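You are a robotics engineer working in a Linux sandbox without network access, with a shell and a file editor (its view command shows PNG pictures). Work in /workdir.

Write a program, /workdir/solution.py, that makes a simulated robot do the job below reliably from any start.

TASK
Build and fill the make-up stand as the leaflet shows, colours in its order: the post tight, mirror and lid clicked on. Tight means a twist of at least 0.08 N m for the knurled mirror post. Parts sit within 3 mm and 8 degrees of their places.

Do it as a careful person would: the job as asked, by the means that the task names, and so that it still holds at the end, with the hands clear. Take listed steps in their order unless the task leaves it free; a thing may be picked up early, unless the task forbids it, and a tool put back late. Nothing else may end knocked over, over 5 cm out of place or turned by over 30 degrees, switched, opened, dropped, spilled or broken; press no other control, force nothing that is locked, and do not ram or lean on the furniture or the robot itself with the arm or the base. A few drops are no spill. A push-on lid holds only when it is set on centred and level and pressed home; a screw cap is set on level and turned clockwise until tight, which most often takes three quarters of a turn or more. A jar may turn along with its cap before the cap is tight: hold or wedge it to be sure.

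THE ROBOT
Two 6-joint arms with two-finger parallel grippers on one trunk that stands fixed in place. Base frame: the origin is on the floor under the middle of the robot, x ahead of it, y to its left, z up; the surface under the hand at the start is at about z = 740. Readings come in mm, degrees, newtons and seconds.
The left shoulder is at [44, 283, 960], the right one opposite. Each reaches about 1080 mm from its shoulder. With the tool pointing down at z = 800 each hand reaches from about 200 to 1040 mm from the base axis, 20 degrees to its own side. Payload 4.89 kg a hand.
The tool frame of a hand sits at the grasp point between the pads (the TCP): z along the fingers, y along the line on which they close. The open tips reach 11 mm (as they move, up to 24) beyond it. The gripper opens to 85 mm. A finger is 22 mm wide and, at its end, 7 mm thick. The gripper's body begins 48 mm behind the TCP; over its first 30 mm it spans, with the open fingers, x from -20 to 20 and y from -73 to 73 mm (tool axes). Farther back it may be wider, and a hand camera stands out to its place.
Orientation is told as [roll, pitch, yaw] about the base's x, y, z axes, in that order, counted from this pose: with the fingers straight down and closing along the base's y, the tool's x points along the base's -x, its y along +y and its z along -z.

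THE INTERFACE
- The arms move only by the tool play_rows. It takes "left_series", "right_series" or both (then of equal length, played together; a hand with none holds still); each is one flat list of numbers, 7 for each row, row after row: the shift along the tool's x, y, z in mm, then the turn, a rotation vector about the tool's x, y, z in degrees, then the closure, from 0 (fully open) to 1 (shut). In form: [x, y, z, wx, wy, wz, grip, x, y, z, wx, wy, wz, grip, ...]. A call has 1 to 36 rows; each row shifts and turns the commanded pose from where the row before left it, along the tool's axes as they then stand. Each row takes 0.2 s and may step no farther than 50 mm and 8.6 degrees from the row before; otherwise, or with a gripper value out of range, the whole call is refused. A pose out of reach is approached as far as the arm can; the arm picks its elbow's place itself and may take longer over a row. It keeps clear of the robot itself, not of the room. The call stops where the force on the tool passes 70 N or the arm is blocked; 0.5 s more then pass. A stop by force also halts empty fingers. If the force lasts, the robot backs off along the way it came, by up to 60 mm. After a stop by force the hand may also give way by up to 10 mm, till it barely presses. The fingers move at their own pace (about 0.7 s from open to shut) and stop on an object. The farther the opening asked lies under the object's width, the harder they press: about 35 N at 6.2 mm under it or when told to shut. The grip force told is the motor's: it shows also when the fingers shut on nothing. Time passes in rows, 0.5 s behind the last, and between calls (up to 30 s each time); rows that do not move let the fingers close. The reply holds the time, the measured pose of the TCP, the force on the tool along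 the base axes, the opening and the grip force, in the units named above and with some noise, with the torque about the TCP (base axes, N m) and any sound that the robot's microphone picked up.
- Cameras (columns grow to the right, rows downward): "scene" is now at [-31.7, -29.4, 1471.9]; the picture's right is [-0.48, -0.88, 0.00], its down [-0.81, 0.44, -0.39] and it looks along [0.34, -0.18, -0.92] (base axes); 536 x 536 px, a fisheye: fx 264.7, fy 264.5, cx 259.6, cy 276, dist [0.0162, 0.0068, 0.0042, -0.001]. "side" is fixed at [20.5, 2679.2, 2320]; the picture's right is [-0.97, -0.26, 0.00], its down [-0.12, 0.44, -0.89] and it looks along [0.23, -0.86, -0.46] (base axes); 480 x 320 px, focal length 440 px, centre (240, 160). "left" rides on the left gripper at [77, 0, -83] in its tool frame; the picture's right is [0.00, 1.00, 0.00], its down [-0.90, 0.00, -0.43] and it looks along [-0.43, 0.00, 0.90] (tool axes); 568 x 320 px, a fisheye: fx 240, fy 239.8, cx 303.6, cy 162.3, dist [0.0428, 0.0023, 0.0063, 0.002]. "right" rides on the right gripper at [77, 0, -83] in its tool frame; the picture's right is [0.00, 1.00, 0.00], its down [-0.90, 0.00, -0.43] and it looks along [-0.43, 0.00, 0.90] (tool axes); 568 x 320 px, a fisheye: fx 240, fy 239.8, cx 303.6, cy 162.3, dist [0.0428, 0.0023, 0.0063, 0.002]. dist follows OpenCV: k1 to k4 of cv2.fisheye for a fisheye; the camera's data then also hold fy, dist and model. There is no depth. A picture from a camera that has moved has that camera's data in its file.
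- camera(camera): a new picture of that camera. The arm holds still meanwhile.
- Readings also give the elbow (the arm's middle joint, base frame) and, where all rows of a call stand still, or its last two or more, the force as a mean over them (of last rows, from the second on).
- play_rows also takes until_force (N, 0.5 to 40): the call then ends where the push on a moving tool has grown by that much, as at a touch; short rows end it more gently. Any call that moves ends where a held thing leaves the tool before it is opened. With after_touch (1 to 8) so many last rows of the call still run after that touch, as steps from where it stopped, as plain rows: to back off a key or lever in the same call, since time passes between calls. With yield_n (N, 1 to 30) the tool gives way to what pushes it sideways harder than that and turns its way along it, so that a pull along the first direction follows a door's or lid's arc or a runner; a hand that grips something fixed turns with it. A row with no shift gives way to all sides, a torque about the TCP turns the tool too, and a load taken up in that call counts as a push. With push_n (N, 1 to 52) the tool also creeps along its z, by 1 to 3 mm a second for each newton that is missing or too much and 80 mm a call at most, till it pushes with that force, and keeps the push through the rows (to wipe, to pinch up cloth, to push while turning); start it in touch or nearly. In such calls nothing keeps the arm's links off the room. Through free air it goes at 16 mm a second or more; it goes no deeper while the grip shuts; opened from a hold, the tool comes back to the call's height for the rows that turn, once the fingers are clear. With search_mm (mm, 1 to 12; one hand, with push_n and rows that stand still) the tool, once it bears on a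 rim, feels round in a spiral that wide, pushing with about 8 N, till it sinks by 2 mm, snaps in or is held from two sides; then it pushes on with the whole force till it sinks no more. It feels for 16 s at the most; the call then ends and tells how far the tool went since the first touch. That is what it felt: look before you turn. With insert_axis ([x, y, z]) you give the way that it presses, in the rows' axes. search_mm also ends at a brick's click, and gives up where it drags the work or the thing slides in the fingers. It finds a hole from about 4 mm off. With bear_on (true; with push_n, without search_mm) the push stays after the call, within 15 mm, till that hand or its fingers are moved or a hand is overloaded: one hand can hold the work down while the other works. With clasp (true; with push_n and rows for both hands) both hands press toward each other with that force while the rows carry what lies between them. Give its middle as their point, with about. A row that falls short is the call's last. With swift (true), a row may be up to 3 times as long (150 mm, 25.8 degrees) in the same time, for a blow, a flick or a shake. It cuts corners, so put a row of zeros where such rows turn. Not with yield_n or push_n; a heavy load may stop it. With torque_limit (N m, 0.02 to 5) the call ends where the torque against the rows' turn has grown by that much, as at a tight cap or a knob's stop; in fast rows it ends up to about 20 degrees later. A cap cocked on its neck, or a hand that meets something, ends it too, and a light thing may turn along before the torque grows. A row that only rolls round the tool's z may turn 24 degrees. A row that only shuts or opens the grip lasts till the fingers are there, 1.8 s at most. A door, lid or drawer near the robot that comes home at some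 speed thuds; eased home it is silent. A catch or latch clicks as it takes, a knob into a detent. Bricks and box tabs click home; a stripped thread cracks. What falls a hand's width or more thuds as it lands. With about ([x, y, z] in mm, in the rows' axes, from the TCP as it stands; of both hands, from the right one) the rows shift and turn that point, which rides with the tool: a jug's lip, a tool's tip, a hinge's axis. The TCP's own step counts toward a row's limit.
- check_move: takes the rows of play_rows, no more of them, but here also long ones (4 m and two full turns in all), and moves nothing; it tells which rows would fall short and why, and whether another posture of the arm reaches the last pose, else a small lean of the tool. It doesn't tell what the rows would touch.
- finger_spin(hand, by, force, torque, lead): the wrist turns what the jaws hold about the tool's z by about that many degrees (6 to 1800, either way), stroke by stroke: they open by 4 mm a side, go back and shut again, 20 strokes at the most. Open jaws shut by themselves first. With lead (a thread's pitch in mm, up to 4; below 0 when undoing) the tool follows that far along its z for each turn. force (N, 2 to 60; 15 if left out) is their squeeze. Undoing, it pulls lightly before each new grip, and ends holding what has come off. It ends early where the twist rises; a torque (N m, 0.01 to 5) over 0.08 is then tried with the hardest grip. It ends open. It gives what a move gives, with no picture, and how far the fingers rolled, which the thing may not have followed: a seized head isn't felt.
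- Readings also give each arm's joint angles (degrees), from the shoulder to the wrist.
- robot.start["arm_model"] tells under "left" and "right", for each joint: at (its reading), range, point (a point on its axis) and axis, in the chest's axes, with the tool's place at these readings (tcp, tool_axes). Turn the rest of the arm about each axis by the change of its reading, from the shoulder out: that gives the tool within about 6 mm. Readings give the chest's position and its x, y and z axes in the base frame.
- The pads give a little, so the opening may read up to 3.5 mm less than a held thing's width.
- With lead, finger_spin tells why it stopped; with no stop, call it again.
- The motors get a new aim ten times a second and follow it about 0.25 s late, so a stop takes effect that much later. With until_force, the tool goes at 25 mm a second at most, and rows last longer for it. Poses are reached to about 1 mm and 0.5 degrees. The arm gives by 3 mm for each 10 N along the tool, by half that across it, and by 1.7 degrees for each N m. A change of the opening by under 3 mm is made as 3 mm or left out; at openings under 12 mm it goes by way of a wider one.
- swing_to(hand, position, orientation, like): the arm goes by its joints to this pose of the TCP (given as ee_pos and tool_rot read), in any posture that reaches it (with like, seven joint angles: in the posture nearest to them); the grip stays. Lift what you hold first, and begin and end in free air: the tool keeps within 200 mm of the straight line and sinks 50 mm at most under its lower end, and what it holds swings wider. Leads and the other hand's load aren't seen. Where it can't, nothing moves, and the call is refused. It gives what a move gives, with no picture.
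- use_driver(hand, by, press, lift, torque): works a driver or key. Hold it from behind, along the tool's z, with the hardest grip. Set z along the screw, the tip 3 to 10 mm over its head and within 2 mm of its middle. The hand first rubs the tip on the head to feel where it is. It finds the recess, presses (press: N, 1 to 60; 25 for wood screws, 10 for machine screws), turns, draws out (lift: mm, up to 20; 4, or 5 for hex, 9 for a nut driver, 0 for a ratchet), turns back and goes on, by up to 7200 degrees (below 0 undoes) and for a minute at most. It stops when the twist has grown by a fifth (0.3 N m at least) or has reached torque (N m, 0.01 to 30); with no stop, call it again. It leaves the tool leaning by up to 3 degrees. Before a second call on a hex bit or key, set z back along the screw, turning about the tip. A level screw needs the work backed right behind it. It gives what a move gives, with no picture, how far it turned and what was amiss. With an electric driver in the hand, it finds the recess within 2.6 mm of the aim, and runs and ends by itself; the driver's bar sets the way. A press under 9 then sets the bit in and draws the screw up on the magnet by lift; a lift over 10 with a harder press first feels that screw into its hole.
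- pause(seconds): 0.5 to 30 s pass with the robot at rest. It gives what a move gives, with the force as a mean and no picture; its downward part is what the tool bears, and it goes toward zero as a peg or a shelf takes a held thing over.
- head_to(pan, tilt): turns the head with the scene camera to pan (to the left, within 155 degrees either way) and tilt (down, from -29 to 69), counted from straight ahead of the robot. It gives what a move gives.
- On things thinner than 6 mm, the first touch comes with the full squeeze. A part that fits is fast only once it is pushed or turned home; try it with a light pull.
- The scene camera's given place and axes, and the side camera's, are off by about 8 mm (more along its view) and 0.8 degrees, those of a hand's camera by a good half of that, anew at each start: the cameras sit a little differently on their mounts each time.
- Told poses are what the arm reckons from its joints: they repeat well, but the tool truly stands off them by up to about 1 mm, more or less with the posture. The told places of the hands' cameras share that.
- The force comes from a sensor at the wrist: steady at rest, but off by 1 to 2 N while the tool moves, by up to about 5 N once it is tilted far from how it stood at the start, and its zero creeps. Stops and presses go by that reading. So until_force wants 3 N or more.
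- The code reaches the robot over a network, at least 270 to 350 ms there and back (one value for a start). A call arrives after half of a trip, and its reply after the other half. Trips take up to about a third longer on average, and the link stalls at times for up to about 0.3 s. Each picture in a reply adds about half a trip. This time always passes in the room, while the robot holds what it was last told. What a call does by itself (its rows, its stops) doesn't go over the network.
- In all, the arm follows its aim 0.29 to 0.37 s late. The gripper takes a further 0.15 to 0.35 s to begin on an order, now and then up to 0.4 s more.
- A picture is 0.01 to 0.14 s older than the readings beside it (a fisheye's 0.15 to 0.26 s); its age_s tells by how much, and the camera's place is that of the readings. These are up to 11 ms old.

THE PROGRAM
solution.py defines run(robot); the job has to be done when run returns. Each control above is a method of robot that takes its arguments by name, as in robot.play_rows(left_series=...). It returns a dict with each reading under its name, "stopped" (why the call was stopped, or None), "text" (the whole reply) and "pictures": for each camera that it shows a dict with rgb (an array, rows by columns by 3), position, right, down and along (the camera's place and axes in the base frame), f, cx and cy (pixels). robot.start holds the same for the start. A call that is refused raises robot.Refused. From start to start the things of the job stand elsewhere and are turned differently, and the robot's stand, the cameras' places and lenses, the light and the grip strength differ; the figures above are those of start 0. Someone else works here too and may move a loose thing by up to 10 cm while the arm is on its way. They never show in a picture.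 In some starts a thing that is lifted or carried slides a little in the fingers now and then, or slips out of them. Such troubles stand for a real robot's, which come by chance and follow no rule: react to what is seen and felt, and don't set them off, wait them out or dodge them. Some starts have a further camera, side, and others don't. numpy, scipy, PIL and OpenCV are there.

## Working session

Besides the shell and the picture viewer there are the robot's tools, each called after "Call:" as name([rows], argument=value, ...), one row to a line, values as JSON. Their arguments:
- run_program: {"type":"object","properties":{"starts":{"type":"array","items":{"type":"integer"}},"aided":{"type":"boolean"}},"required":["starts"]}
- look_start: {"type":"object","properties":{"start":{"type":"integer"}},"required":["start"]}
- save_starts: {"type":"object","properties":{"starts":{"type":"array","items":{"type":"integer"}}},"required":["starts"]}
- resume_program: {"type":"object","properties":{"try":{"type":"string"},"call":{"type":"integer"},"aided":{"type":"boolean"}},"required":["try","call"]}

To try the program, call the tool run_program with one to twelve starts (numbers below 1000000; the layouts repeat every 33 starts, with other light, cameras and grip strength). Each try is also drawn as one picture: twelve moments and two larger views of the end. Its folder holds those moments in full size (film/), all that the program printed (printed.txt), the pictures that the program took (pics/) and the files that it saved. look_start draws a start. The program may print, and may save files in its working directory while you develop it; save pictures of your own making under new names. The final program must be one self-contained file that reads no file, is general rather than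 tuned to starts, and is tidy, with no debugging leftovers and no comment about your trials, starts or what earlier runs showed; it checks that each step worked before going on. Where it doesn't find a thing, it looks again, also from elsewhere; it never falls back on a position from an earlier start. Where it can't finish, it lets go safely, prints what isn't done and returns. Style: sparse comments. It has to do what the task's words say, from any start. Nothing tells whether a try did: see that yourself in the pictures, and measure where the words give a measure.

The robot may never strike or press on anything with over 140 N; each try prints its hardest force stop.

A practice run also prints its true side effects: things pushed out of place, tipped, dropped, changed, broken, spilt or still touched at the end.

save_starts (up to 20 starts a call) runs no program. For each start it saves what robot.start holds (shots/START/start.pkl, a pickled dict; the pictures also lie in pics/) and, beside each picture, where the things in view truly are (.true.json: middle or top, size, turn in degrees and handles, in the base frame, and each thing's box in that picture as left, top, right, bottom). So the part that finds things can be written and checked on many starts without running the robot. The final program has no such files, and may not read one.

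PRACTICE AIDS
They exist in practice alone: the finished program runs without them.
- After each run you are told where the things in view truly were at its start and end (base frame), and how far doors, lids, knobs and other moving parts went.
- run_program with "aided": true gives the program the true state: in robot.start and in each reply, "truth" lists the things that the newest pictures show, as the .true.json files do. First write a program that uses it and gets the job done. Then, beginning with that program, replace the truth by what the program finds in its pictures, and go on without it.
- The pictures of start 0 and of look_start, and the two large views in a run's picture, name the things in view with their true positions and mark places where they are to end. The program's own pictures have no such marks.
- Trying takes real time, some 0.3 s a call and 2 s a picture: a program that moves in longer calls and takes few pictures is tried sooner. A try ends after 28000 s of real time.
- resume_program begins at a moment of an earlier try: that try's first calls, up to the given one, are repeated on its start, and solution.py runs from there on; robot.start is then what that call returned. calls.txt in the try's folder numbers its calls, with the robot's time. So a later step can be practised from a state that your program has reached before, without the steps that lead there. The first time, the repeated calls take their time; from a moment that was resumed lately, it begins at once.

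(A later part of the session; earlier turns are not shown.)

```bash
cd /workdir && sed -n 1,420p src/c_find.py
```

```text
# ---------------------------------------------------------------- finding things

# The tilts in which each kind of thing comes to rest; the first is that in which it is laid out.
RESTS = {"base": (0,), "rack": (0,), "divider": (0, 90, -90, 180), "post": (98, 0), "mirror": (0, 87, -87),
         "cup": (0, 90, 180), "pot": (0, 90, 180), "lid": (0, 180, 135), "polish": (0, 90), "lipstick": (0, 90, 180)}


def kind(thing):
    return thing.name.split()[-1]


def is_round(thing):
    return kind(thing) not in ("base", "rack", "divider", "mirror")


def unrolled(thing, at):
    """The same pose of a round thing, with its x axis level."""
    return at @ pose(axes=rot((np.degrees(np.arctan2(at[2, 1], at[2, 0])) - 90) * Z)) if is_round(thing) else at


def nearest_rest(thing, at):
    """The tilt of rest that is nearest to a pose, and the pose turned to it about the thing's middle."""
    at = unrolled(thing, at)
    tilt = min(RESTS[kind(thing)], key=lambda tilt: angle(rot(tilt * X)[2], at[2, :3]))
    up = at[:3, :3] @ rot(tilt * X)[2]
    axes = rot(unit(np.cross(up, Z)) * angle(up, Z)) @ at[:3, :3]
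    return tilt, pose(apply(at, thing.shape.centre) - axes @ thing.shape.centre, axes)


def mismatch(thing, a, b):
    """How far apart two poses of a thing are, and by what angle."""
    turn = angle(a[:3, 2], b[:3, 2])
    if not is_round(thing):
        turn = max(turn, 90 - abs(90 - angle(a[:3, 0], b[:3, 0])))
    return norm(apply(a, thing.shape.centre) - apply(b, thing.shape.centre)), turn


class Floor:
    """Heights of the table and of what stands on it."""
    CORNER, CELL = np.array([400, -800]), 2

    def __init__(self, things):
        self.heights = np.full((450, 800), TABLE)
        for thing in things:
            points = apply(thing.at, thing.shape.skin(1.5)[0])
            points = points[points[:, 2] < TABLE + 102]
            np.maximum.at(self.heights, self.cells(points), points[:, 2])
        self.heights = cv2.erode(self.heights, np.ones((2, 2)))

    def cells(self, points):
        index = np.clip((points[..., :2] - self.CORNER) // self.CELL, 0, np.array(self.heights.shape) - 1).astype(int)
        return index[..., 0], index[..., 1]

    def settle(self, points, poses):
        points = apply(poses, points)
        return shifted(poses, (self.heights[self.cells(points)] - points[..., 2]).max(-1)[..., None] * Z)


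class Table:
    """The part of the table top on which things can stand."""
    BACK = 1110

    def __init__(self, views):
        xs, ys = np.arange(400, 950, 5.0), np.arange(-900, 900, 5.0)
        cells = np.stack(np.meshgrid(xs, ys, TABLE, indexing="ij"), -1)[:, :, 0]
        votes, count = np.zeros(cells.shape[:2]), np.full(cells.shape[:2], 0.01)
        for view in views:
            pixels = view.project(cells)
            u, v = np.moveaxis(np.clip(np.rint(pixels), 0, view.limit).astype(int), -1, 0)
            rgb = view.sample(pixels)
            votes += (np.ptp(rgb, axis=-1) < 0.07) * np.minimum(rgb.min(-1), 1) ** 2 * ~view.hidden[v, u]
            count += ~view.hidden[v, u]

        def rise(profile):
            return np.convolve(np.pad(profile, 8, "edge"), np.repeat([1, -1], 8), "valid")[:-1]
        plain = votes / count
        self.front = xs[rise(plain[:, np.abs(ys) < 450].mean(1))[:60].argmax()]
        across = rise(plain[xs > self.front + 20].mean(0))
        self.right, self.left = ys[(across * (ys < -400)).argmax()], ys[(across * (ys > 400)).argmin()]

    def margin(self, points):
        x, y = points[..., 0], points[..., 1]
        return np.min([x - self.front, self.BACK - x, y - self.right, self.left - y], 0)


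@functools.cache
def probes(shape):
    """Points on a shape and points just clear of it, and for a set of viewing directions how much each one tells."""
    points, normals = shape.uncut.skin(1.5)
    inner, outer = RANDOM.choice(len(points), (2, 160))
    halo = points[outer] + (3 + shape.size / 15) * normals[outer]
    directions, shares, rims = unit(RANDOM.normal(size=(300, 3))), [], []
    for direction in directions:
        eye = shape.centre + 300 * direction
        depths = [shape.uncut.cast(eye, unit(spots - eye))[0] for spots in (points[inner], halo, (halo + points[outer]) / 2)]
        shares.append(np.maximum(normals[inner] @ direction, 0) * (depths[0] > norm(points[inner] - eye) - 1))
        rim = np.isinf(depths[1:]).all(0)
        rims.append(rim * shares[-1].sum() / (rim.sum() + 5))
    return points[inner], halo, directions, np.array(shares), np.array(rims)


class Evidence:
    """Judges poses of a shape by where the pictures show its colours and the known things don't account for them."""

    def __init__(self, shape, views, others):
        self.shape, self.views = shape, views
        self.points, self.halo, self.directions, self.shares, self.rims = probes(shape)
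        self.colours, self.layer = np.unique(shape.colour_at(self.points), return_inverse=True)
        self.votes, self.depths = zip(*[self.weigh(view, others) for view in views])

    def weigh(self, view, others):
        """Per colour, how each pixel speaks for it, from -1 to 1; and how far off the known things are."""
        grid = view.grid(3)
        depth, _, colour, _ = cast(others, view.eye, view.rays(grid.reshape(-1, 2)))
        depth, colour = (cv2.resize(a.reshape(grid.shape[:2]).astype(np.float32), None, fx=3, fy=3, interpolation=0)[
            :view.limit[1] + 1, :view.limit[0] + 1] for a in (depth, colour))
        known = np.max([cv2.dilate((colour == c).astype(np.uint8), np.ones((5, 5))) * view.likeness[int(c)]
                        for c in np.unique(colour)], 0)
        votes = np.clip((view.likeness[self.colours] - np.maximum(known, 135).astype(np.float32)) / 120, -1, 1) * ~view.hidden
        return np.concatenate([votes, -np.maximum(votes.max(0), 0)[None]]), cv2.dilate(depth, np.ones((3, 3)))

    def centres(self, poses):
        return apply(poses, self.shape.centre[None])[:, 0]

    def score(self, poses, n=160):
        total, weight = np.zeros(len(poses)), np.full(len(poses), n / 40)
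        inner, outer = apply(poses, self.points[:n]), apply(poses, self.halo[:n])
        for view, votes, depth in zip(self.views, self.votes, self.depths):
            side = (((view.eye - self.centres(poses))[:, None] @ poses[:, :3, :3])[:, 0] @ self.directions.T).argmax(1)
            for places, layer, share in ((inner, self.layer, self.shares[side, :n]), (outer, [-1] * n, self.rims[side, :n])):
                i, j = np.nonzero(share)
                u, v = np.clip(np.rint(view.project(places[i, j])), 0, view.limit).astype(int).T
                clear = (depth[v, u] > norm(places[i, j] - view.eye) - 5) | (places is outer)
                total += np.bincount(i, votes[np.take(layer, j), v, u] * share[i, j] * clear, len(poses))
                weight += np.bincount(i, share[i, j] * (1 - 0.85 * view.hidden[v, u]), len(poses)) * (places is inner)
        return total / weight

    def distinct(self, poses, scores, count):
        found = []
        for i in np.argsort(-scores)[:300]:
            spread = apply(poses[i], self.points)
            if len(found) < count and all(self.shape.uncut.distance(apply(inv(at), spread)).max() > 4 for _, at in found):
                found.append((scores[i], poses[i]))
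        return found


def search(evidence, floor, tilts, doubt, tumbled):
    """Likely poses of a thing that rests on the floor, judged by colour alone."""
    shape, seeds = evidence.shape, []
    feet = shape.uncut.skin(shape.size / 7)[0]

    def score(poses, n=160):
        return evidence.score(poses, n) - doubt(evidence.centres(poses), 10)

    def leaders(poses, scores, number):
        order = np.argsort(-scores)[:4 * number]
        centres = evidence.centres(poses[order])
        rivals = np.tril(norm(centres[:, None] - centres) < shape.size, -1).sum(1)
        return order[np.argsort(0.25 * rivals / number - scores[order])[:number]]

    for view, votes in zip(evidence.views, evidence.votes):
        c, v, u = np.nonzero([cv2.blur(vote, (3, 3)) > 0.25 for vote in votes[:-1]])
        rays = view.rays(np.c_[u, v])
        spots = view.eye + rays * ((TABLE + 20 - view.eye[2]) / np.minimum(rays[:, 2], -1e-3))[:, None]
        keep = (doubt(spots, 40) < 1) & (TINTS[evidence.colours[c]].min(1) < 0.7)
        if not keep.any():
            continue
        _, cell, crowd = np.unique(spots[keep, :2] // (2 * shape.size), axis=0, return_inverse=True, return_counts=True)
        chance = np.minimum(crowd, 30)[cell] / crowd[cell] * np.exp(-25 * doubt(spots[keep], 40))
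        pick = RANDOM.choice(np.flatnonzero(keep), (9000 if tumbled else 2400) // len(evidence.views), p=chance / chance.sum())
        anchors = evidence.points[(RANDOM.random((len(pick), len(evidence.layer))) * (evidence.layer == c[pick, None])).argmax(1)]
        axes = rot(RANDOM.uniform(0, 360, (len(pick), 1)) * Z) @ rot(RANDOM.choice(tilts, (len(pick), 1)) * X)
        axes = axes @ rot(RANDOM.normal(0, 25, (len(pick), 3)) * RANDOM.integers(0, 1 + tumbled, (len(pick), 1)))
        poses, offsets = pose((0, 0, 0), axes), (axes @ anchors[..., None])[..., 0]
        for _ in range(2 + tumbled):
            height = floor.settle(feet, poses)[:, 2, 3] + offsets[:, 2]
            poses = pose(view.eye + rays[pick] * ((height - view.eye[2]) / rays[pick, 2])[:, None] - offsets, axes)
        seeds.append(floor.settle(feet, poses))
    if not seeds:
        return []
    poses = np.concatenate(seeds)
    poses = poses[leaders(poses, score(poses, 40), len(poses) // 12)]
    scores = score(poses)
    for size, keep in zip(np.geomspace(1, 0.15, 11), np.array([40, 30, 20, 20, 12, 12, 12, 8, 8, 8, 8]) * (1 + 4 * tumbled)):
        best = leaders(poses, scores, keep)
        poses, scores = poses[best], scores[best]
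        tries = np.repeat(poses, 5, 0)
        tipping = 0.6 * tumbled * RANDOM.integers(0, 2, (len(tries), 1)) * (X + Y)
        axes = rot(RANDOM.normal(0, 18 * size, (len(tries), 3)) * (tipping + Z)) @ tries[:, :3, :3]
        moves = RANDOM.normal(0, size * (4 + shape.size / 12), (len(tries), 3))
        tries = floor.settle(feet, pose(evidence.centres(tries) + moves - axes @ shape.centre, axes))
        gains = score(tries).reshape(-1, 5)
        better = gains.max(1) > scores
        poses[better] = tries.reshape(-1, 5, 4, 4)[np.arange(len(poses)), gains.argmax(1)][better]
        scores = np.maximum(scores, gains.max(1))
    return evidence.distinct(poses, scores, 4 + 2 * tumbled)


RACK_PLACES = {"long divider": standing(0, 65, 0, 8), "first short divider": standing(-40, 20, 0, 8),
               "second short divider": standing(-40, -25, 0, 8), "third short divider": standing(-40, -68, 0, 8),
               "mirror": standing(55, -30, 90, 8)}


class World:
    """What is known of the things. A thing that sits in the rack or the base moves with it."""

    def __init__(self):
        self.table, self.fixtures = None, []
        names = [name for name in SHAPES if name != "short divider"] + [n for n in RACK_PLACES if "short" in n]
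        self.things = {name: Thing(name, SHAPES["short divider" if "short" in name else name]) for name in names}
        self.base, self.rack = self.things["base"], self.things["rack"]
        self.carrier = {self.things[name]: self.rack for name in RACK_PLACES}

    def scene(self, *without):
        return [thing for thing in self.things.values() if thing.at is not None and thing not in without]

    def group(self, thing):
        return [thing] + [rider for rider, carrier in self.carrier.items() if carrier is thing]

    def put(self, thing, at):
        for rider in self.group(thing)[1:]:
            rider.at = at @ (RACK_PLACES[rider.name] if rider.at is None else inv(thing.at) @ rider.at)
        thing.at = at

    def freedom(self, thing, slack=FLAT):
        return self.group(thing), pose(thing.centre), slack

    def refine(self, thing, views, slack=FLAT, reaches=(6, 4, 2, 2)):
        fit(views, self.scene(), [self.freedom(thing, slack)], reaches)
        return support(views, self.scene(), self.group(thing))

    def evidence(self, thing, views):
        return Evidence(thing.shape, views, self.scene(*self.group(thing)) + self.fixtures)

    def colour_score(self, thing, views):
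        return self.evidence(thing, views).score(thing.at[None])[0]

    def check_ends(self, thing, views):
        """Turns the idea of a thing upside down where its notches or its mouth show at the other end."""
        other = Thing(thing.name, thing.shape, thing.at @ pose(2 * thing.shape.centre, rot(180 * X)))
        if kind(thing) == "divider":
            fits = [support(views, self.scene(thing) + [idea], [idea]) for idea in (thing, other)]
            log("  notch", np.round(fits, 2))  #D
            thing.at = other.at if fits[1] > fits[0] + 0.025 else thing.at
        elif kind(thing) in ("cup", "pot") and self.mouth_misfit(thing, views) > 0.05:
            thing.at = other.at

    def mouth_misfit(self, thing, views):
        """Above zero where the mouth of a vessel looks light, or its bottom dark."""
        points, normals = thing.shape.uncut.skin(4)
        ends, verdict = np.rint(normals[:, 2]) * (norm(points[:, :2]) < 18), 0
        for view in views:
            places, rays = apply(thing.at, points), unit(apply(thing.at, points) - view.eye)
            facing = -(rays * (normals @ thing.at[:3, :3].T)).sum(1)
            seen = (facing > 0.3) & view.inside(view.project(places))
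            seen &= cast(self.scene(thing) + [view.hand], view.eye, rays)[0] > norm(places - view.eye)
            light = view.sample(view.project(places)).max(1) + 0.02
            end, wall = seen & (ends != 0), seen & (normals[:, 2] == 0)
            if end.sum() > 25 and wall.sum() > 10:
                ratio = np.percentile(light[end], 20) / np.median(light[wall])
                verdict += (facing * ends)[end].mean() * np.clip(ratio - 0.58, -0.4, 0.4)
                log("  mouth", ends[end].mean(), round(facing[end].mean(), 2), round(ratio, 2))  #D
        return verdict

    def locate(self, thing, views, near=None, tumbled=False, guesses=()):
        """Searches the pictures for a thing and gives how well its best pose suits them, from 0 to 1."""
        def doubt(places, slack):
            away = 0 if near is None else norm(places[..., :2] - near[0][:2]) - slack
            return 0.0003 * away + ((self.table.margin(places) < -slack) | (away > (near[1] if near else 1)))

        def rate(at, slack, bonus=0.0):
            self.put(thing, at)
            edges = self.refine(thing, views, slack, (12, 8, 5, 3, 2) if thing in (self.base, self.rack) else (6, 4, 2, 2))
            colours = evidence.score(thing.at[None])[0]
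            afloat = np.clip(abs(clearance(apply(thing.at, skin)[None], 0 * skin[:, 0], others)[0]) - 1, 0, 8)
            bonus -= tumbled * 0.03 * afloat + min(doubt(thing.centre, 20), 0.1)
            log("   rate", round(edges, 2), round(colours, 2), round(bonus, 2), thing.centre.round(), round(angle(thing.at[:3, 2], Z)))  #D
            rated.append((edges * np.clip(0.6 + 2 * colours, 0, 1) + 0.3 * colours + bonus, thing.at))

        before, rated, tilts = thing.at, [], RESTS[kind(thing)]
        if not tumbled:
            tilts = tilts[:1] if before is None else [nearest_rest(thing, before)[0]]
        others, skin = self.scene(*self.group(thing)), thing.shape.skin(2)[0]
        evidence, floor = self.evidence(thing, views), Floor(others if tumbled else [])
        found = search(evidence, floor, tilts, doubt, tumbled)
        found = [at for score, at in found if score > 0.6 * found[0][0] > 0]
        if thing in (self.base, self.rack):
            found = [at @ pose(axes=rot(turn * Z)) for i, at in enumerate(found)
                     if all(norm(at[:3, 3] - other[:3, 3]) > 60 for other in found[:i])
                     for turn in range(0, 360, 90 if thing is self.rack else 180)]
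        for at in found:
            rate(at, FREE if tumbled else FLAT)
            if tumbled:
                level = floor.settle(skin, nearest_rest(thing, thing.at)[1][None])[0]
                if np.all(np.less(mismatch(thing, level, thing.at), (6, 15))):
                    rate(level, FLAT, 0.08)
        for at in guesses:
            rate(at, SETTLED, 0.08)
        rating, at = max(rated, key=lambda pair: pair[0], default=(0, before))
        if at is not None:
            self.put(thing, unrolled(thing, at))
            if tumbled:
                self.check_ends(thing, views)
        log("locate", thing.name, round(rating, 2), None if at is None else (thing.centre.round(), round(angle(thing.at[:3, 2], Z))))  #D
        return rating

    def locate_in_hand(self, thing, view):
        """Finds how a held thing has slid and swung between the pads."""
        tool, before, rated = view.hand.at, thing.at, []
        pads = tool @ pose(12 * Z)
        if kind(thing) == "divider":
            return fit([view], self.scene(), [([thing], pads, (0.1, 1.5, 0.1, 0.1, 0.1, 0.3))], (3, 2))
        sinking = [unit(down * (1, 0, 1)) for down in (-pads[2, :3], -(thing.taken_from @ inv(before) @ pads)[2, :3])]
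        slide, way, swing = (a.ravel() for a in np.meshgrid(np.arange(-9, 31, 1.5), (0, 1), np.arange(-75, 76, 3)))
        poses = pads @ pose(slide[:, None] * np.array(sinking)[way], rot(swing[:, None] * Y)) @ inv(pads) @ before
        evidence, doubt = self.evidence(thing, [view]), 0.002 * (np.abs(slide) + np.abs(swing)) + 0.04 * (swing != 0) + 0.06 * (slide < 0)
        scores = evidence.score(poses) - doubt
        chosen = [*np.flatnonzero((swing == 0) & (way == 0) & (slide % 3 == 0)), *np.argsort(-scores)[:30:3]]
        for i in chosen:
            thing.at = poses[i]
            fit([view], self.scene(), [([thing], pads, IN_HAND)], (3, 2))
            edges = support([view], self.scene(), [thing])
            rated.append((edges + 0.2 * scores[i] - doubt[i] + 0.05 * (slide[i] == swing[i] == 0), thing.at, i))
        _, thing.at, i = max(rated, key=lambda entry: entry[0])
        log("  in hand", round(_, 2), "slide", slide[i], "swing", swing[i], "unslid", round(rated[3][0], 2), round(scores[i], 2), (inv(pads) @ thing.at @ inv(before) @ pads)[:3, 3], turn_of((inv(pads) @ thing.at @ inv(before) @ pads)[:3, :3]))  #D

    def calibrate(self, views, reaches):
        mounts = list({id(view.mount): view.mount for view in views}.values())
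        fit(views, self.scene(), [self.freedom(t) for t in self.scene(*self.carrier)], reaches, mounts)

    def read_leaflet(self, views):
        """Reads the colour order of both rows off the leaflet's plan, and notes where the leaflet stands."""
        places = np.stack(np.meshgrid(np.arange(930, 1200, 6), np.arange(-500, 400, 6), TABLE), -1).reshape(-1, 3)
        poses = pose(places, rot(-90 * Z) @ rot(60 * X))
        marks = [(x, y, 0) for x in (-56, -30, 0, 30, 56) for y in (20, 47, 74)]
        marks += [(x, y, 0) for x in (-70, 70) for y in (25, 47, 70)] + [(x, y, 0) for x in (-40, 0, 40) for y in (6, 88)]
        marks, brown, count = apply(poses, marks), 0, 0.5
        for view in views:
            u, v = np.moveaxis(np.clip(np.rint(view.project(marks)), 0, view.limit).astype(int), -1, 0)
            count = count + ~view.hidden[v, u]
            brown = brown + np.clip(view.image[..., 0] - view.image[..., 2], 0, 0.3)[v, u] * ~view.hidden[v, u]
        contrast = (brown / count) @ np.repeat([1 / 15, -1 / 12], [15, 12])
        plan, orders = Thing("plan", PLAN, poses[contrast.argmax()]), {}
        fit(views, self.scene() + [plan], [([plan], pose(plan.centre), (20, 20, 2, 0.1, 1, 5))], (6, 4, 2, 2))
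        log("leaflet", contrast.max(), plan.at[:3, 3].round(), round(yaw_of(plan.at)), support(views, self.scene() + [plan], [plan]))  #D
        for row, y in ROWS.items():
            spots = apply(plan.at, [(PLAN_SCALE * x, 47 + PLAN_SCALE * y, 0) for x in COLUMNS])
            seen = np.log([view.sample(view.project(spots)).clip(0) + 0.1 for view in views])
            misfit = {order: (seen - np.log(np.array([PALETTE[hue] for hue in order]) + 0.1)).std(1).mean(1).min()
                      for order in itertools.permutations(HUES)}
            orders[row] = min(misfit, key=misfit.get)
            log("leaflet", row, orders[row], np.sort(list(misfit.values()))[:2].round(2))  #D
            if misfit[orders[row]] > 0.25:
                raise Trouble("the leaflet can't be read")
        self.fixtures = [Thing("leaflet", LEAFLET, plan.at), Thing("carton", CARTON, standing(Table.BACK + 5, 0))]
        return orders
```

```bash
cd /workdir && cat src/d_arm.py src/e_plan.py
```

```text
# ---------------------------------------------------------------- arms

LIMITS = np.array([(-170, 170), (-95, 112), (2, 164), (-66, 273), (16, 135), (-171, 171)])
SAG = 16  # room kept under a carried thing, which may slide down in the fingers


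def tool_pose(position, yaw=0.0, pitch=0.0):
    return pose(position, rot(yaw * Z) @ rot(pitch * Y) @ DOWN)


def backwards(tools):
    """The way on which a hand comes and goes: as near to straight up as the pads allow."""
    return unit(Z - tools[..., :3, 1] * tools[..., 2, 1, None])


@functools.cache
def hand_points(width):
    """Points on the gripper, each with the radius that it stands for."""
    shape, tip = hand_shape(width), tip_reach(width)
    fine, coarse = shape.skin(4)[0], shape.skin(14)[0]
    fine, coarse = fine[fine[:, 2] > tip - 25], coarse[coarse[:, 2] <= tip - 25]
    return np.vstack([fine, coarse]), np.r_[np.zeros(len(fine)), np.minimum((tip - 25 - coarse[:, 2]) / 6 + 1, 7)]


class Arm:
    def __init__(self, robot, side, world):
        self.robot, self.side, self.world, self.reading = robot, side, world, robot.start
        self.shoulder = np.array([60, 420 * SIDES[side], 960])
        self.aim, self.opening, self.mount = self.at, min(85.0, self.width), np.eye(4)
        self.rest = tool_pose((450, 520 * SIDES[side], 1050))
        self.held = self.grasp = self.other = None
        self.heard, self.barred = "", []

    @property
    def at(self):
        turn = Rotation.from_euler("xyz", self.reading[self.side + "_tool_rot"], degrees=True)
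        return pose(self.reading[self.side + "_ee_pos"], turn.as_matrix() @ DOWN)

    @property
    def width(self):
        return float(np.clip(self.reading[self.side + "_width"], 0, 85))

    @property
    def hand(self):
        return Thing("hand", hand_shape(round(self.width)), self.at)

    @property
    def force(self):
        return np.array(self.reading[self.side + "_force"])

    def posture(self, tools):
        """Joint angles, the reach to spare, and points along the wrist and forearm."""
        s, wrist = SIDES[self.side], tools[:, :3, 3] - 242 * tools[:, :3, 2] - self.shoulder
        heading = np.arctan2(wrist[:, 1], wrist[:, 0]) + s * np.arcsin(np.minimum(134 / norm(wrist[:, :2]), 1))
        plane = rot(np.degrees(heading)[:, None] * Z)
        local = np.swapaxes(plane, 1, 2) @ tools[:, :3, :3] @ np.array([[-1, 0, 0], [0, 0, -s], [0, -s, 0]])
        lean, roll = np.arctan2(s * local[:, 0, 1], s * local[:, 2, 1]), np.arctan2(s * local[:, 1, 0], -s * local[:, 1, 2])
        out, across = plane[:, :, 0], plane[:, :, 1]
        knuckle = wrist - 100 * (np.cos(lean)[:, None] * out - np.sin(lean)[:, None] * Z)
        x, z = (knuckle * out).sum(1), knuckle[:, 2]
        bend = np.arccos(np.clip((x * x + z * z - 425 ** 2 - 392 ** 2) / (2 * 425 * 392), -1, 1))
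        lift = np.arctan2(x, z) - np.arctan2(392 * np.sin(bend), 425 + 392 * np.cos(bend))
        joints = np.degrees(np.c_[heading, lift, bend, lift + bend - lean, np.arccos(np.clip(local[:, 1, 1], -1, 1)), roll])
        end, elbow = x[:, None] * out + z[:, None] * Z, 425 * (np.sin(lift)[:, None] * out + np.cos(lift)[:, None] * Z)
        links = [wrist + 70 * tools[:, :3, 2], wrist, knuckle, knuckle + 30 * s * -across, (knuckle + end) / 2]
        links += [end + share * (elbow - end) for share in (0, 0.2, 0.4, 0.7)]
        spare = np.where(((joints > LIMITS[:, 0]) & (joints < LIMITS[:, 1])).all(1), 817 - np.hypot(x, z), -99)
        return joints, spare, np.stack(links, 1) + self.shoulder

    def spare(self, tools):
        return self.posture(tools.reshape(-1, 4, 4))[1].reshape(tools.shape[:-2])

    def body(self, tools, width):
        points, radii = hand_points(round(width))
        links = self.posture(tools)[2]
        return np.hstack([apply(tools, points), links]), np.r_[radii, np.full(links.shape[1], 62.0)]

    def room(self, tools, width, things, **options):
        flat = tools.reshape(-1, 4, 4)
        rooms = [clearance(*self.body(flat[i:i + 200], width), things, **options) for i in range(0, len(flat), 200)]
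        return np.concatenate(rooms or [[]]).reshape(tools.shape[:-2])

    def obstacles(self, *without):
        return self.world.scene(self.held, *without) + self.world.fixtures + [self.other.hand]

    def call(self, control, **arguments):
        try:
            self.reading = getattr(self.robot, control)(**arguments)
        except self.robot.Refused as refusal:
            self.aim = self.at
            raise Trouble(f"{control} was refused: {refusal}") from None
        if self.reading["stopped"] or control == "finger_spin" or "push_n" in arguments:
            self.aim = self.at
        self.heard += "".join(line for line in self.reading["text"].splitlines() if line.startswith("heard"))
        if self.reading["stopped"] or "heard" in self.reading["text"] or control == "finger_spin" or "push_n" in arguments: log("  ", self.side, self.reading["time_s"], self.at[:3, 3], self.force, self.width, [l[:400] for l in self.reading["text"].split("\n") if not l.startswith(("left", "right", "chest", "head ", "time_s", "truth")) and "as much as was asked" not in l])  #D
        if self.held:
            self.held.at = self.at @ inv(self.grasp)
            if "left the tool" in (self.reading["stopped"] or "") or self.width < 1.5:
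                thing, self.held = self.held, None
                thing.lose()
                raise Trouble(f"the {thing.name} slipped out of the fingers")
        return self.reading["stopped"]

    def play(self, tools, **options):
        """Runs through the poses, a row each, and tells whether it was stopped. Shifts count in whole tenths."""
        tools = through(self.aim, tools, 48, 8.3)
        for i in range(0, len(tools), 36):
            start, rows = self.aim, []
            for tool in tools[i:i + 36]:
                step = inv(self.aim) @ tool
                shift, turn = step[:3, 3].round(1), turn_of(step[:3, :3]).round(2)
                self.aim = self.aim @ pose(shift, rot(turn))
                rows += [*shift.tolist(), *turn.tolist(), 1 - self.opening / 85]
            line, straight = unit((self.aim - start)[:3, 3]), np.allclose(start[:3, :3], self.aim[:3, :3], atol=0.01)
            axes, stopped = self.aim[:3, :3], self.call("play_rows", **{self.side + "_series": rows}, **options)
            if stopped:
                if straight and "row's line" in stopped:
                    self.aim = pose(start[:3, 3] + line * (line @ (self.at - start)[:3, 3]), axes)
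                return True
        return False

    def go(self, tool, step=40, turn_step=8, **options):
        return self.play(between(self.aim, tool, step, turn_step), **options)

    def settle(self, tool):
        """Goes to a pose nearby, and makes up for what the hand falls short of it."""
        for target in range(3):
            miss = (tool - self.at)[:3, 3]
            log("  settle", miss, turn_of(tool[:3, :3] @ self.at[:3, :3].T))  #D
            if target and norm(miss * (1, 1, 0.6)) < 0.5 or self.go(
                    shifted(self.aim, 0.7 * miss) if target else tool, step=2, until_force=7):
                return

    def follow(self, tools):
        """Runs through poses in free air."""
        def miss():
            return norm((self.at - tools[-1])[:3, 3])
        stopped = self.play(np.concatenate([tools, tools[-1:]]))
        if not stopped and miss() > 1.6:
            stopped = self.play(tools[[-1, -1]])
        if not stopped and 1.6 < miss() < 15:
            log("  resync", (self.at - tools[-1])[:3, 3])  #D
            self.aim = self.at
            stopped = self.go(tools[-1], step=3)
        if stopped or miss() > 4 or norm(turn_of(self.at[:3, :3].T @ tools[-1][:3, :3])) > 2.5:
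            log("short", self.side, self.aim[:3, 3], self.at[:3, 3], self.reading["stopped"], self.reading["text"][-300:])  #D
            self.aim = self.at
            raise NoWay(f"the {self.side} arm fell short")

    def back_off(self, distance):
        self.follow(between(self.aim, self.within_reach(shifted(self.aim, distance * backwards(self.aim))), 8, 8))

    def grip(self, opening):
        self.opening = float(np.clip(opening, 0, 85))
        self.play(self.aim[None].copy())

    def release(self, opening):
        self.held = None
        self.grip(opening)

    def path_room(self, tools):
        room = self.room(tools, max(self.width, self.opening), self.obstacles())
        if self.held:
            points = apply(tools @ inv(self.grasp), self.held.shape.skin(5)[0])
            sag = np.clip(norm((tools - self.aim)[:, :2, 3]) - 3, 0, SAG)
            points = np.hstack([points, points - sag[:, None, None] * Z])
            room = np.minimum(room, clearance(points, np.zeros(points.shape[1]), self.obstacles()))
        return room

    def sweep(self, start, end, spin):
        """Poses from start to end that turn about the vertical by spin, drawn in where they would be out of reach."""
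        unspun = pose(end[:3, 3], rot(-spin * Z) @ end[:3, :3])
        count = max(len(between(start, unspun, 25 if self.held else 45, 5.5)), int(abs(spin) / 6) + 1)
        share = np.arange(1, count + 1)[:, None] / count
        tools = pose(start[:3, 3] + share * (unspun - start)[:3, 3],
                     rot(share * spin * Z) @ start[:3, :3] @ rot(share * turn_of(start[:3, :3].T @ unspun[:3, :3])))
        return np.concatenate([self.within_reach(tools[:-1]), tools[-1:]])

    def route(self, target):
        """The lowest clear way to a pose: up, across and down."""
        start = self.aim
        ends = self.path_room(np.array([start, target]))
        turn = turn_of(target[:3, :3] @ start[:3, :3].T)[2]
        for margin, rise in itertools.product((12, 4), (None, 0, 15, 30, 50, 75, 100, 140, 190)):
            corners = np.array([start, target])
            if rise is not None:
                corners = self.within_reach(shifted(corners, (corners[:, 2, 3].max() + rise - corners[:, 2, 3, None]) * Z))
            for spin in (turn, turn - 360 * np.sign(turn)):
                up, down = (between(a, b, 22, 8)[:None if norm((a - b)[:3, 3]) > 0.1 else 0]
                            for a, b in ((start, corners[0]), (corners[1], target)))
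                tools = np.concatenate([up, self.sweep(*corners, spin), down])
                joints, spare, _ = self.posture(np.concatenate([start[None], tools]))
                if spare[2:].min(initial=9) > 1 and np.abs(np.diff(joints[:, 5])).max() < 90:
                    dense = through(start, tools, 14, 8)
                    need = np.min([np.full(len(dense), margin)] + [
                        room - 1.5 + 0.3 * np.maximum(norm((dense - end)[:, :2, 3]) - 5, 0)
                        for room, end in zip(ends, (start, target))], 0)
                    if (self.path_room(dense) >= need).all():
                        return tools
                    break
        raise NoWay(f"the {self.side} arm finds no clear way")

    def within_reach(self, tools):
        inward = unit((self.shoulder - tools[..., :3, 3]) * (1, 1, 0))
        options = shifted(tools[..., None, :, :], np.arange(0, 160, 4)[:, None] * inward[..., None, :])
        return shifted(tools, 4 * np.argmax(self.spare(options) > 3, -1)[..., None] * inward)

    def move(self, target):
        if not self.other.held:
            self.other.park()
        try:
            self.follow(self.route(target))
        except NoWay:
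            self.barred.append(target)
            raise

    def park(self):
        if norm((self.aim - self.rest)[:3, 3]) > 20:
            self.follow(self.route(self.rest))

    def look(self):
        self.play(self.aim[None].copy())
        reply = self.robot.camera(camera=self.side)
        view = View(reply["pictures"][self.side], self.mount, self.at, self.width)
        keep(view, self, reply.get("truth"))  #D
        return view


# ---------------------------------------------------------------- planning

ENTER_GAP, NARROW_GAP, LEAVE_GAP, STEEPEST = 14, 8, 7, 77
Grasp = collections.namedtuple("Grasp", "tool width cost opening")
Plan = collections.namedtuple("Plan", "cost arm grasp")
MEETING = np.array([680, 0, 990])
AROUND = pose(axes=rot(np.arange(0, 360, 15)[:, None] * Z))


def grasps(width, points, pitches, bites, closings=(Y,), approach=-Z, cost=0.0):
    """The finger tips pass a point by the bite, the tool pitched about the line on which they close."""
    return [Grasp(pose(point, np.c_[np.cross(closing, approach), closing, approach] @ rot(pitch * Y))
                  @ pose((0, 0, bite - tip_reach(width))), width, cost + (max(bites) - bite) / 8, min(width + ENTER_GAP, 85))
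            for point, closing, bite in itertools.product(points, closings, bites)
            for pitch in sorted({*pitches, *(-p for p in pitches if p < 180)})]


def divider_grasps(*places):
    return [grasp for x, cost in places for grasp in grasps(4, [(x, 0, 23), (-x, 0, 23)], (0, 15, 30), (9, 4), cost=cost)
            + grasps(30, [(x, 0, 15), (-x, 0, 15)], (0, 20), (5, 1), (Z, -Z), Y, 2)]


def corner_grasps(x):
    return (grasps(4, [(x, 0, 21), (-x, 0, 21)], (60, 90), (7, 3), cost=3)
            + grasps(4, [(x, 0, 9), (-x, 0, 9)], range(60, 181, 30), (7, 3), cost=3))


def end_to_end(length):
    return grasps(length, [(0, 0, length / 2)], (0,), (7, 1), (Z,), Y, 3)


PITCHES, LOW_PITCHES = range(0, 136, 15), range(45, 181, 15)
GRASPS = {
    "base": grasps(7, [(x, FRAME_Y + y, 25) for x in COLUMNS for y in (-37.5, 37.5)], (0, 20, 40), (9, 3), (Y, -Y))
    + grasps(7, [(x, y, 25) for x in (-73.5, 73.5) for y in ROWS.values()], (0, 20, 40), (9, 3), (X, -X), cost=0.5),
    "rack": grasps(11, [at[:3, 3] + 3 * Z for name, at in RACK_PLACES.items() if "short" in name], (0,), (1.5,), (Y, -Y)),
    "long divider": grasps(4, [(0, 0, 18)], (0, 15, 30), (9, 6)) + divider_grasps((18, 1), (54, 8)) + corner_grasps(60),
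    "short divider": divider_grasps((18, 1)) + corner_grasps(24)
    + grasps(73, [(0, 0, 15)], range(30, 181, 30), (5, 1), (X,), cost=3),
    "post": grasps(17, [(0, 0, 42)], (0, 15, 30, 49, 60, 75, 98, 120), (10, 6, 3, 1))
    + grasps(32, [(0, 0, 6)], LOW_PITCHES, (8, 3), cost=3) + end_to_end(73),
    "mirror": grasps(12, [(0, 0, 88)], (0, 15, 30, 45), (9,)) + grasps(12, [(0, 0, 62)], range(30, 136, 15), (-17, -27), cost=3)
    + grasps(18, [(0, 0, 6)], (0, 20), (7, 4), (X, -X), Y, 2),
    "cup": grasps(48, [(0, 0, 66)], PITCHES, (10,)) + grasps(48, [(0, 0, 20)], LOW_PITCHES, (10, 3), cost=2),
    "pot": grasps(48, [(0, 0, 36)], PITCHES, (10,)) + grasps(48, [(0, 0, 18)], LOW_PITCHES, (10, 3), cost=2) + end_to_end(55),
    "lid": grasps(18, [(0, 0, 19)], range(0, 91, 15), (6, 3, 1)) + grasps(48, [(0, 0, 7.5)], range(0, 181, 15), (5,), cost=2),
    "polish": grasps(16, [(0, 0, 56)], PITCHES, (10, 6, 3)) + grasps(28, [(0, 0, 17)], LOW_PITCHES, (8, 2), cost=3) + end_to_end(72),
    "lipstick": grasps(21, [(0, 0, 52)], PITCHES, (10, 5, 1)) + grasps(21, [(0, 0, 19)], LOW_PITCHES, (8, 1), cost=3)
    + end_to_end(71)}


@functools.cache
def grasps_of(thing):
    """The listed grasps that keep clear of the thing itself, also with the fingers less open for tight places."""
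    listed = next(GRASPS[name] for name in GRASPS if thing.name.endswith(name))
    listed = listed + [grasp._replace(cost=grasp.cost + 5, opening=grasp.width + NARROW_GAP) for grasp in listed]

    def clear(grasp):
        points, radii = hand_points(round(grasp.opening))
        return (thing.shape.distance(apply(grasp.tool, points)) - radii).min() > 0.9
    return list(filter(clear, listed))


def turns_of(thing):
    """The turns that leave a thing looking the same."""
    return AROUND[::{"base": 24, "rack": 24, "divider": 12, "mirror": 12}.get(kind(thing), 1)]


class Seat:
    """A place for a thing, on the table or on an anchor.

    The thing meets the anchor's rim at the height of the entry and, once it is in, bears at the height of the catch."""

    def __init__(self, offset, anchor=None, entry=0, catch=0):
        self.offset, self.anchor, self.entry, self.catch = offset, anchor, entry, catch

    @property
    def at(self):
        return self.anchor.at @ self.offset if self.anchor else self.offset


def effort(arm, tools, steepest=STEEPEST):
    """A rating of tool poses by tilt, reach and twist of the wrist; infinite where the arm can't work."""
    flat = tools.reshape(-1, 4, 4)
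    joints, spare, _ = arm.posture(flat)
    spare = np.minimum(spare, arm.spare(shifted(flat, 45 * Z)))
    tilt, wrist = angle(flat[:, :3, 2], -Z), np.abs(joints[:, 5])
    cost = tilt / 15 + np.maximum(tilt - 50, 0) / 5 + np.maximum(30 - spare, 0) / 15 + wrist / 300 + np.maximum(wrist - 140, 0) / 10
    for tool in arm.barred:
        cost += 5 * (norm((flat - tool)[:, :2, 3]) < 30) * (np.abs(flat - tool)[:, :3, :3].max((1, 2)) < 0.2)
    return np.where((spare > 5) & (tilt < steepest), cost, np.inf).reshape(tools.shape[:-2])


def hold_costs(arm, thing, at, grasp, steepest=None):
    """A rating of taking a thing at a pose or, with a limit to the tool's tilt, of leaving it there; one for each turn."""
    tools, others = at @ turns_of(thing) @ grasp.tool, arm.world.scene(thing) + arm.world.fixtures
    costs, opening = effort(arm, tools, steepest or STEEPEST), grasp.width + LEAVE_GAP if steepest else grasp.opening
    for rise, width in ((0, grasp.width), (0, opening), (15, opening), (40, opening)):
        open_to = np.flatnonzero(costs < np.inf)
        room = arm.room(shifted(tools, rise * backwards(tools))[open_to], width, others, table_factor=3)
        costs[open_to] += np.where(room > 0.4, 2 / np.clip(room, 0.4, 12), np.inf)
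    return costs


def plan(arms, thing, start, goal, steepest=STEEPEST):
    """The best way for one arm to take a thing from one pose to another, or None."""
    turns, listed, options = turns_of(thing), grasps_of(thing), []
    tools = turns @ np.array([grasp.tool for grasp in listed])[:, None]
    for arm in arms:
        bounds = effort(arm, start @ tools).min(1) + effort(arm, goal @ tools, steepest).min(1)
        options += [(bound + grasp.cost + 1, arm, grasp) for bound, grasp in zip(bounds, listed)]
    best = Plan(np.inf, None, None)
    for bound, arm, grasp in sorted(options, key=lambda option: option[0]):
        if bound >= best.cost:
            break
        taking = hold_costs(arm, thing, start, grasp)
        if taking.min() < best.cost:
            cost = grasp.cost + taking.min() + hold_costs(arm, thing, goal, grasp, steepest).min()
            if cost < best.cost:
                best = Plan(cost, arm, grasp._replace(tool=turns[taking.argmin()] @ grasp.tool))
    return best if best.arm else None


def holds(arm, thing, at, steepest=None):
    """All ways in which an arm can hold a thing at a pose, the best first."""
    options = []
    for grasp in grasps_of(thing):
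        costs = hold_costs(arm, thing, at, grasp, steepest) + grasp.cost
        options += [Plan(costs[i], arm, grasp._replace(tool=turns_of(thing)[i] @ grasp.tool))
                    for i in np.argsort(costs)[:2] if costs[i] < np.inf]
    return sorted(options, key=lambda option: option.cost)


def plan_handover(giver, thing, goal, steepest):
    """How one arm takes a thing, where it holds it out, and how the other takes it over for the goal."""
    taker, turns, best = giver.other, turns_of(thing), (np.inf,)
    rolls = rot(np.array([(0, 0, yaw) for yaw in (0, -25, 25)]))[:, None] @ rot(np.arange(0, 360, 20)[:, None] * Y)
    for give, take in itertools.product(holds(giver, thing, thing.at)[:12], holds(taker, thing, goal, steepest)[:30]):
        if give.cost + take.cost + 6 > best[0]:
            continue
        first, seconds = give.grasp.tool, turns[::1 + (len(turns) > 2)] @ take.grasp.tool
        points, radii = hand_points(round(take.grasp.opening))
        shape = hand_shape(round(give.grasp.opening))
        for second in seconds[angle(seconds[:, :3, 2], first[:3, 2]) > 55]:
            room = (shape.distance(apply(inv(first) @ second, points)) - radii).min()
            if room < 3:
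                continue
            apart = unit(first[:3, 2] - second[:3, 2]) * -SIDES[giver.side]
            aside = unit(np.cross(apart, (0.3, 0.5, 0.8)))
            axes = rolls.reshape(-1, 3, 3) @ np.array([aside, apart, np.cross(aside, apart)])
            meetings = pose(MEETING - axes @ thing.shape.centre, axes)
            costs = give.cost + take.cost + 12 / min(room, 20) + sum(
                effort(arm, meetings @ tool, 110) / 3 for arm, tool in ((giver, first), (taker, second)))
            if costs.min() < best[0]:
                best = costs.min(), give, meetings[costs.argmin()], take._replace(grasp=take.grasp._replace(tool=second))
    return best[1:]


def footprint_gaps(thing, poses, points):
    """How far the points lie from the outline of a thing at each of the poses."""
    local = apply(inv(poses), points)[..., :2] - thing.shape.centre[:2]
    return norm(np.maximum(np.abs(local) - (thing.shape.high - thing.shape.low)[:2] / 2, 0))


def low_points(thing):
    points = apply(thing.at, thing.shape.skin(12)[0])
    return points[points[:, 2] < TABLE + 130]


def free_spots(world, thing, arms, keep_out=()):
    """Places on the table at which a thing can stand for one of the arms, the best first."""
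    spots = np.stack(np.meshgrid(np.arange(560, 1000, 20), np.arange(-560, 561, 20), TABLE), -1).reshape(-1, 3)
    radius = (thing.shape.high - thing.shape.low)[:2].max() / 2
    taken = np.vstack([low_points(other) for other in [*world.scene(thing), *world.fixtures, *keep_out]])
    room = np.minimum(cKDTree(taken[:, :2]).query(spots[:, :2])[0], world.table.margin(spots)) - radius
    tools = np.stack([tool_pose(spots + 50 * Z, yaw, pitch) for yaw in (-45, 0, 45) for pitch in (0, -25)])
    costs = np.min([effort(arm, tools).min(0) for arm in arms], 0) + norm(spots - thing.centre) / 150
    costs += np.where(room > 12, 90 / np.clip(room, 12, 60), np.inf)
    while costs.min() < np.inf:
        spot = spots[costs.argmin()]
        costs[norm(spots - spot) < 50] = np.inf
        yield spot


def resting(thing, spot, yaw, tilt):
    axes = rot(yaw * Z) @ rot(tilt * X)
    lowest = (thing.shape.skin(1.5)[0] @ axes[2]).min()
    return pose(spot - axes @ thing.shape.centre * (1, 1, 0) - lowest * Z, axes)


def best_site(world, arms, carrier, needs):
    """Where to slide the base or the rack so that the arms can work on it, and what stands in the way.

    Each need is a set of tool poses on the carrier and, for each arm, the price of serving it with that arm."""
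    changes = np.stack(np.meshgrid(np.arange(-240, 61, 15), np.arange(-240, 241, 15),
                                   np.arange(-60, 61, 15) * (carrier is world.base)), -1).reshape(-1, 3)
    changes = np.unique(changes, axis=0)
    prices = norm(changes) / 12 + 6 * changes.any(1)
    others = [*world.scene(*world.group(carrier)), *world.fixtures]
    points = [low_points(other) for other in others]
    gaps_now = [footprint_gaps(carrier, carrier.at, part).min(initial=99) for part in points]
    tools, firsts = np.concatenate([need[0] for need in needs]), np.cumsum([0] + [len(need[0]) for need in needs[:-1]])
    best = np.inf, None, []
    for i in np.argsort(prices):
        if prices[i] >= best[0]:
            break
        site = pose(carrier.at[:3, 3] + (*changes[i, :2], 0), rot(changes[i, 2] * Z) @ carrier.at[:3, :3])
        cost = prices[i] + np.min([np.minimum.reduceat(effort(arm, site @ tools), firsts) + [need[1][arm] for need in needs]
                                   for arm in arms], 0).sum()
        if cost < best[0]:
            way = between(carrier.at, site, 10, 4)
            blockers = [other for other, part, gap in zip(others, points, gaps_now)
                        if footprint_gaps(carrier, way, part).min(initial=99) < min(gap - 0.1, 10)]
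            cost += sum(np.inf if other in (world.base, world.rack, *world.carrier, *world.fixtures) else 7 for other in blockers)
            if cost < best[0] and (not changes[i].any() or world.table.margin(apply(site, carrier.shape.skin(60)[0])).min() > 5
                                   and plan(arms, carrier, carrier.at, site)):
                best = cost, site, blockers
    log("site", carrier.name, round(best[0], 1), None if best[1] is None else ((best[1] - carrier.at)[:2, 3], round(yaw_of(best[1] @ inv(carrier.at)))), [b.name for b in best[2]])  #D
    if best[1] is None:
        raise Trouble(f"there is no place within reach for the {carrier.name}")
    return best[1:]
```

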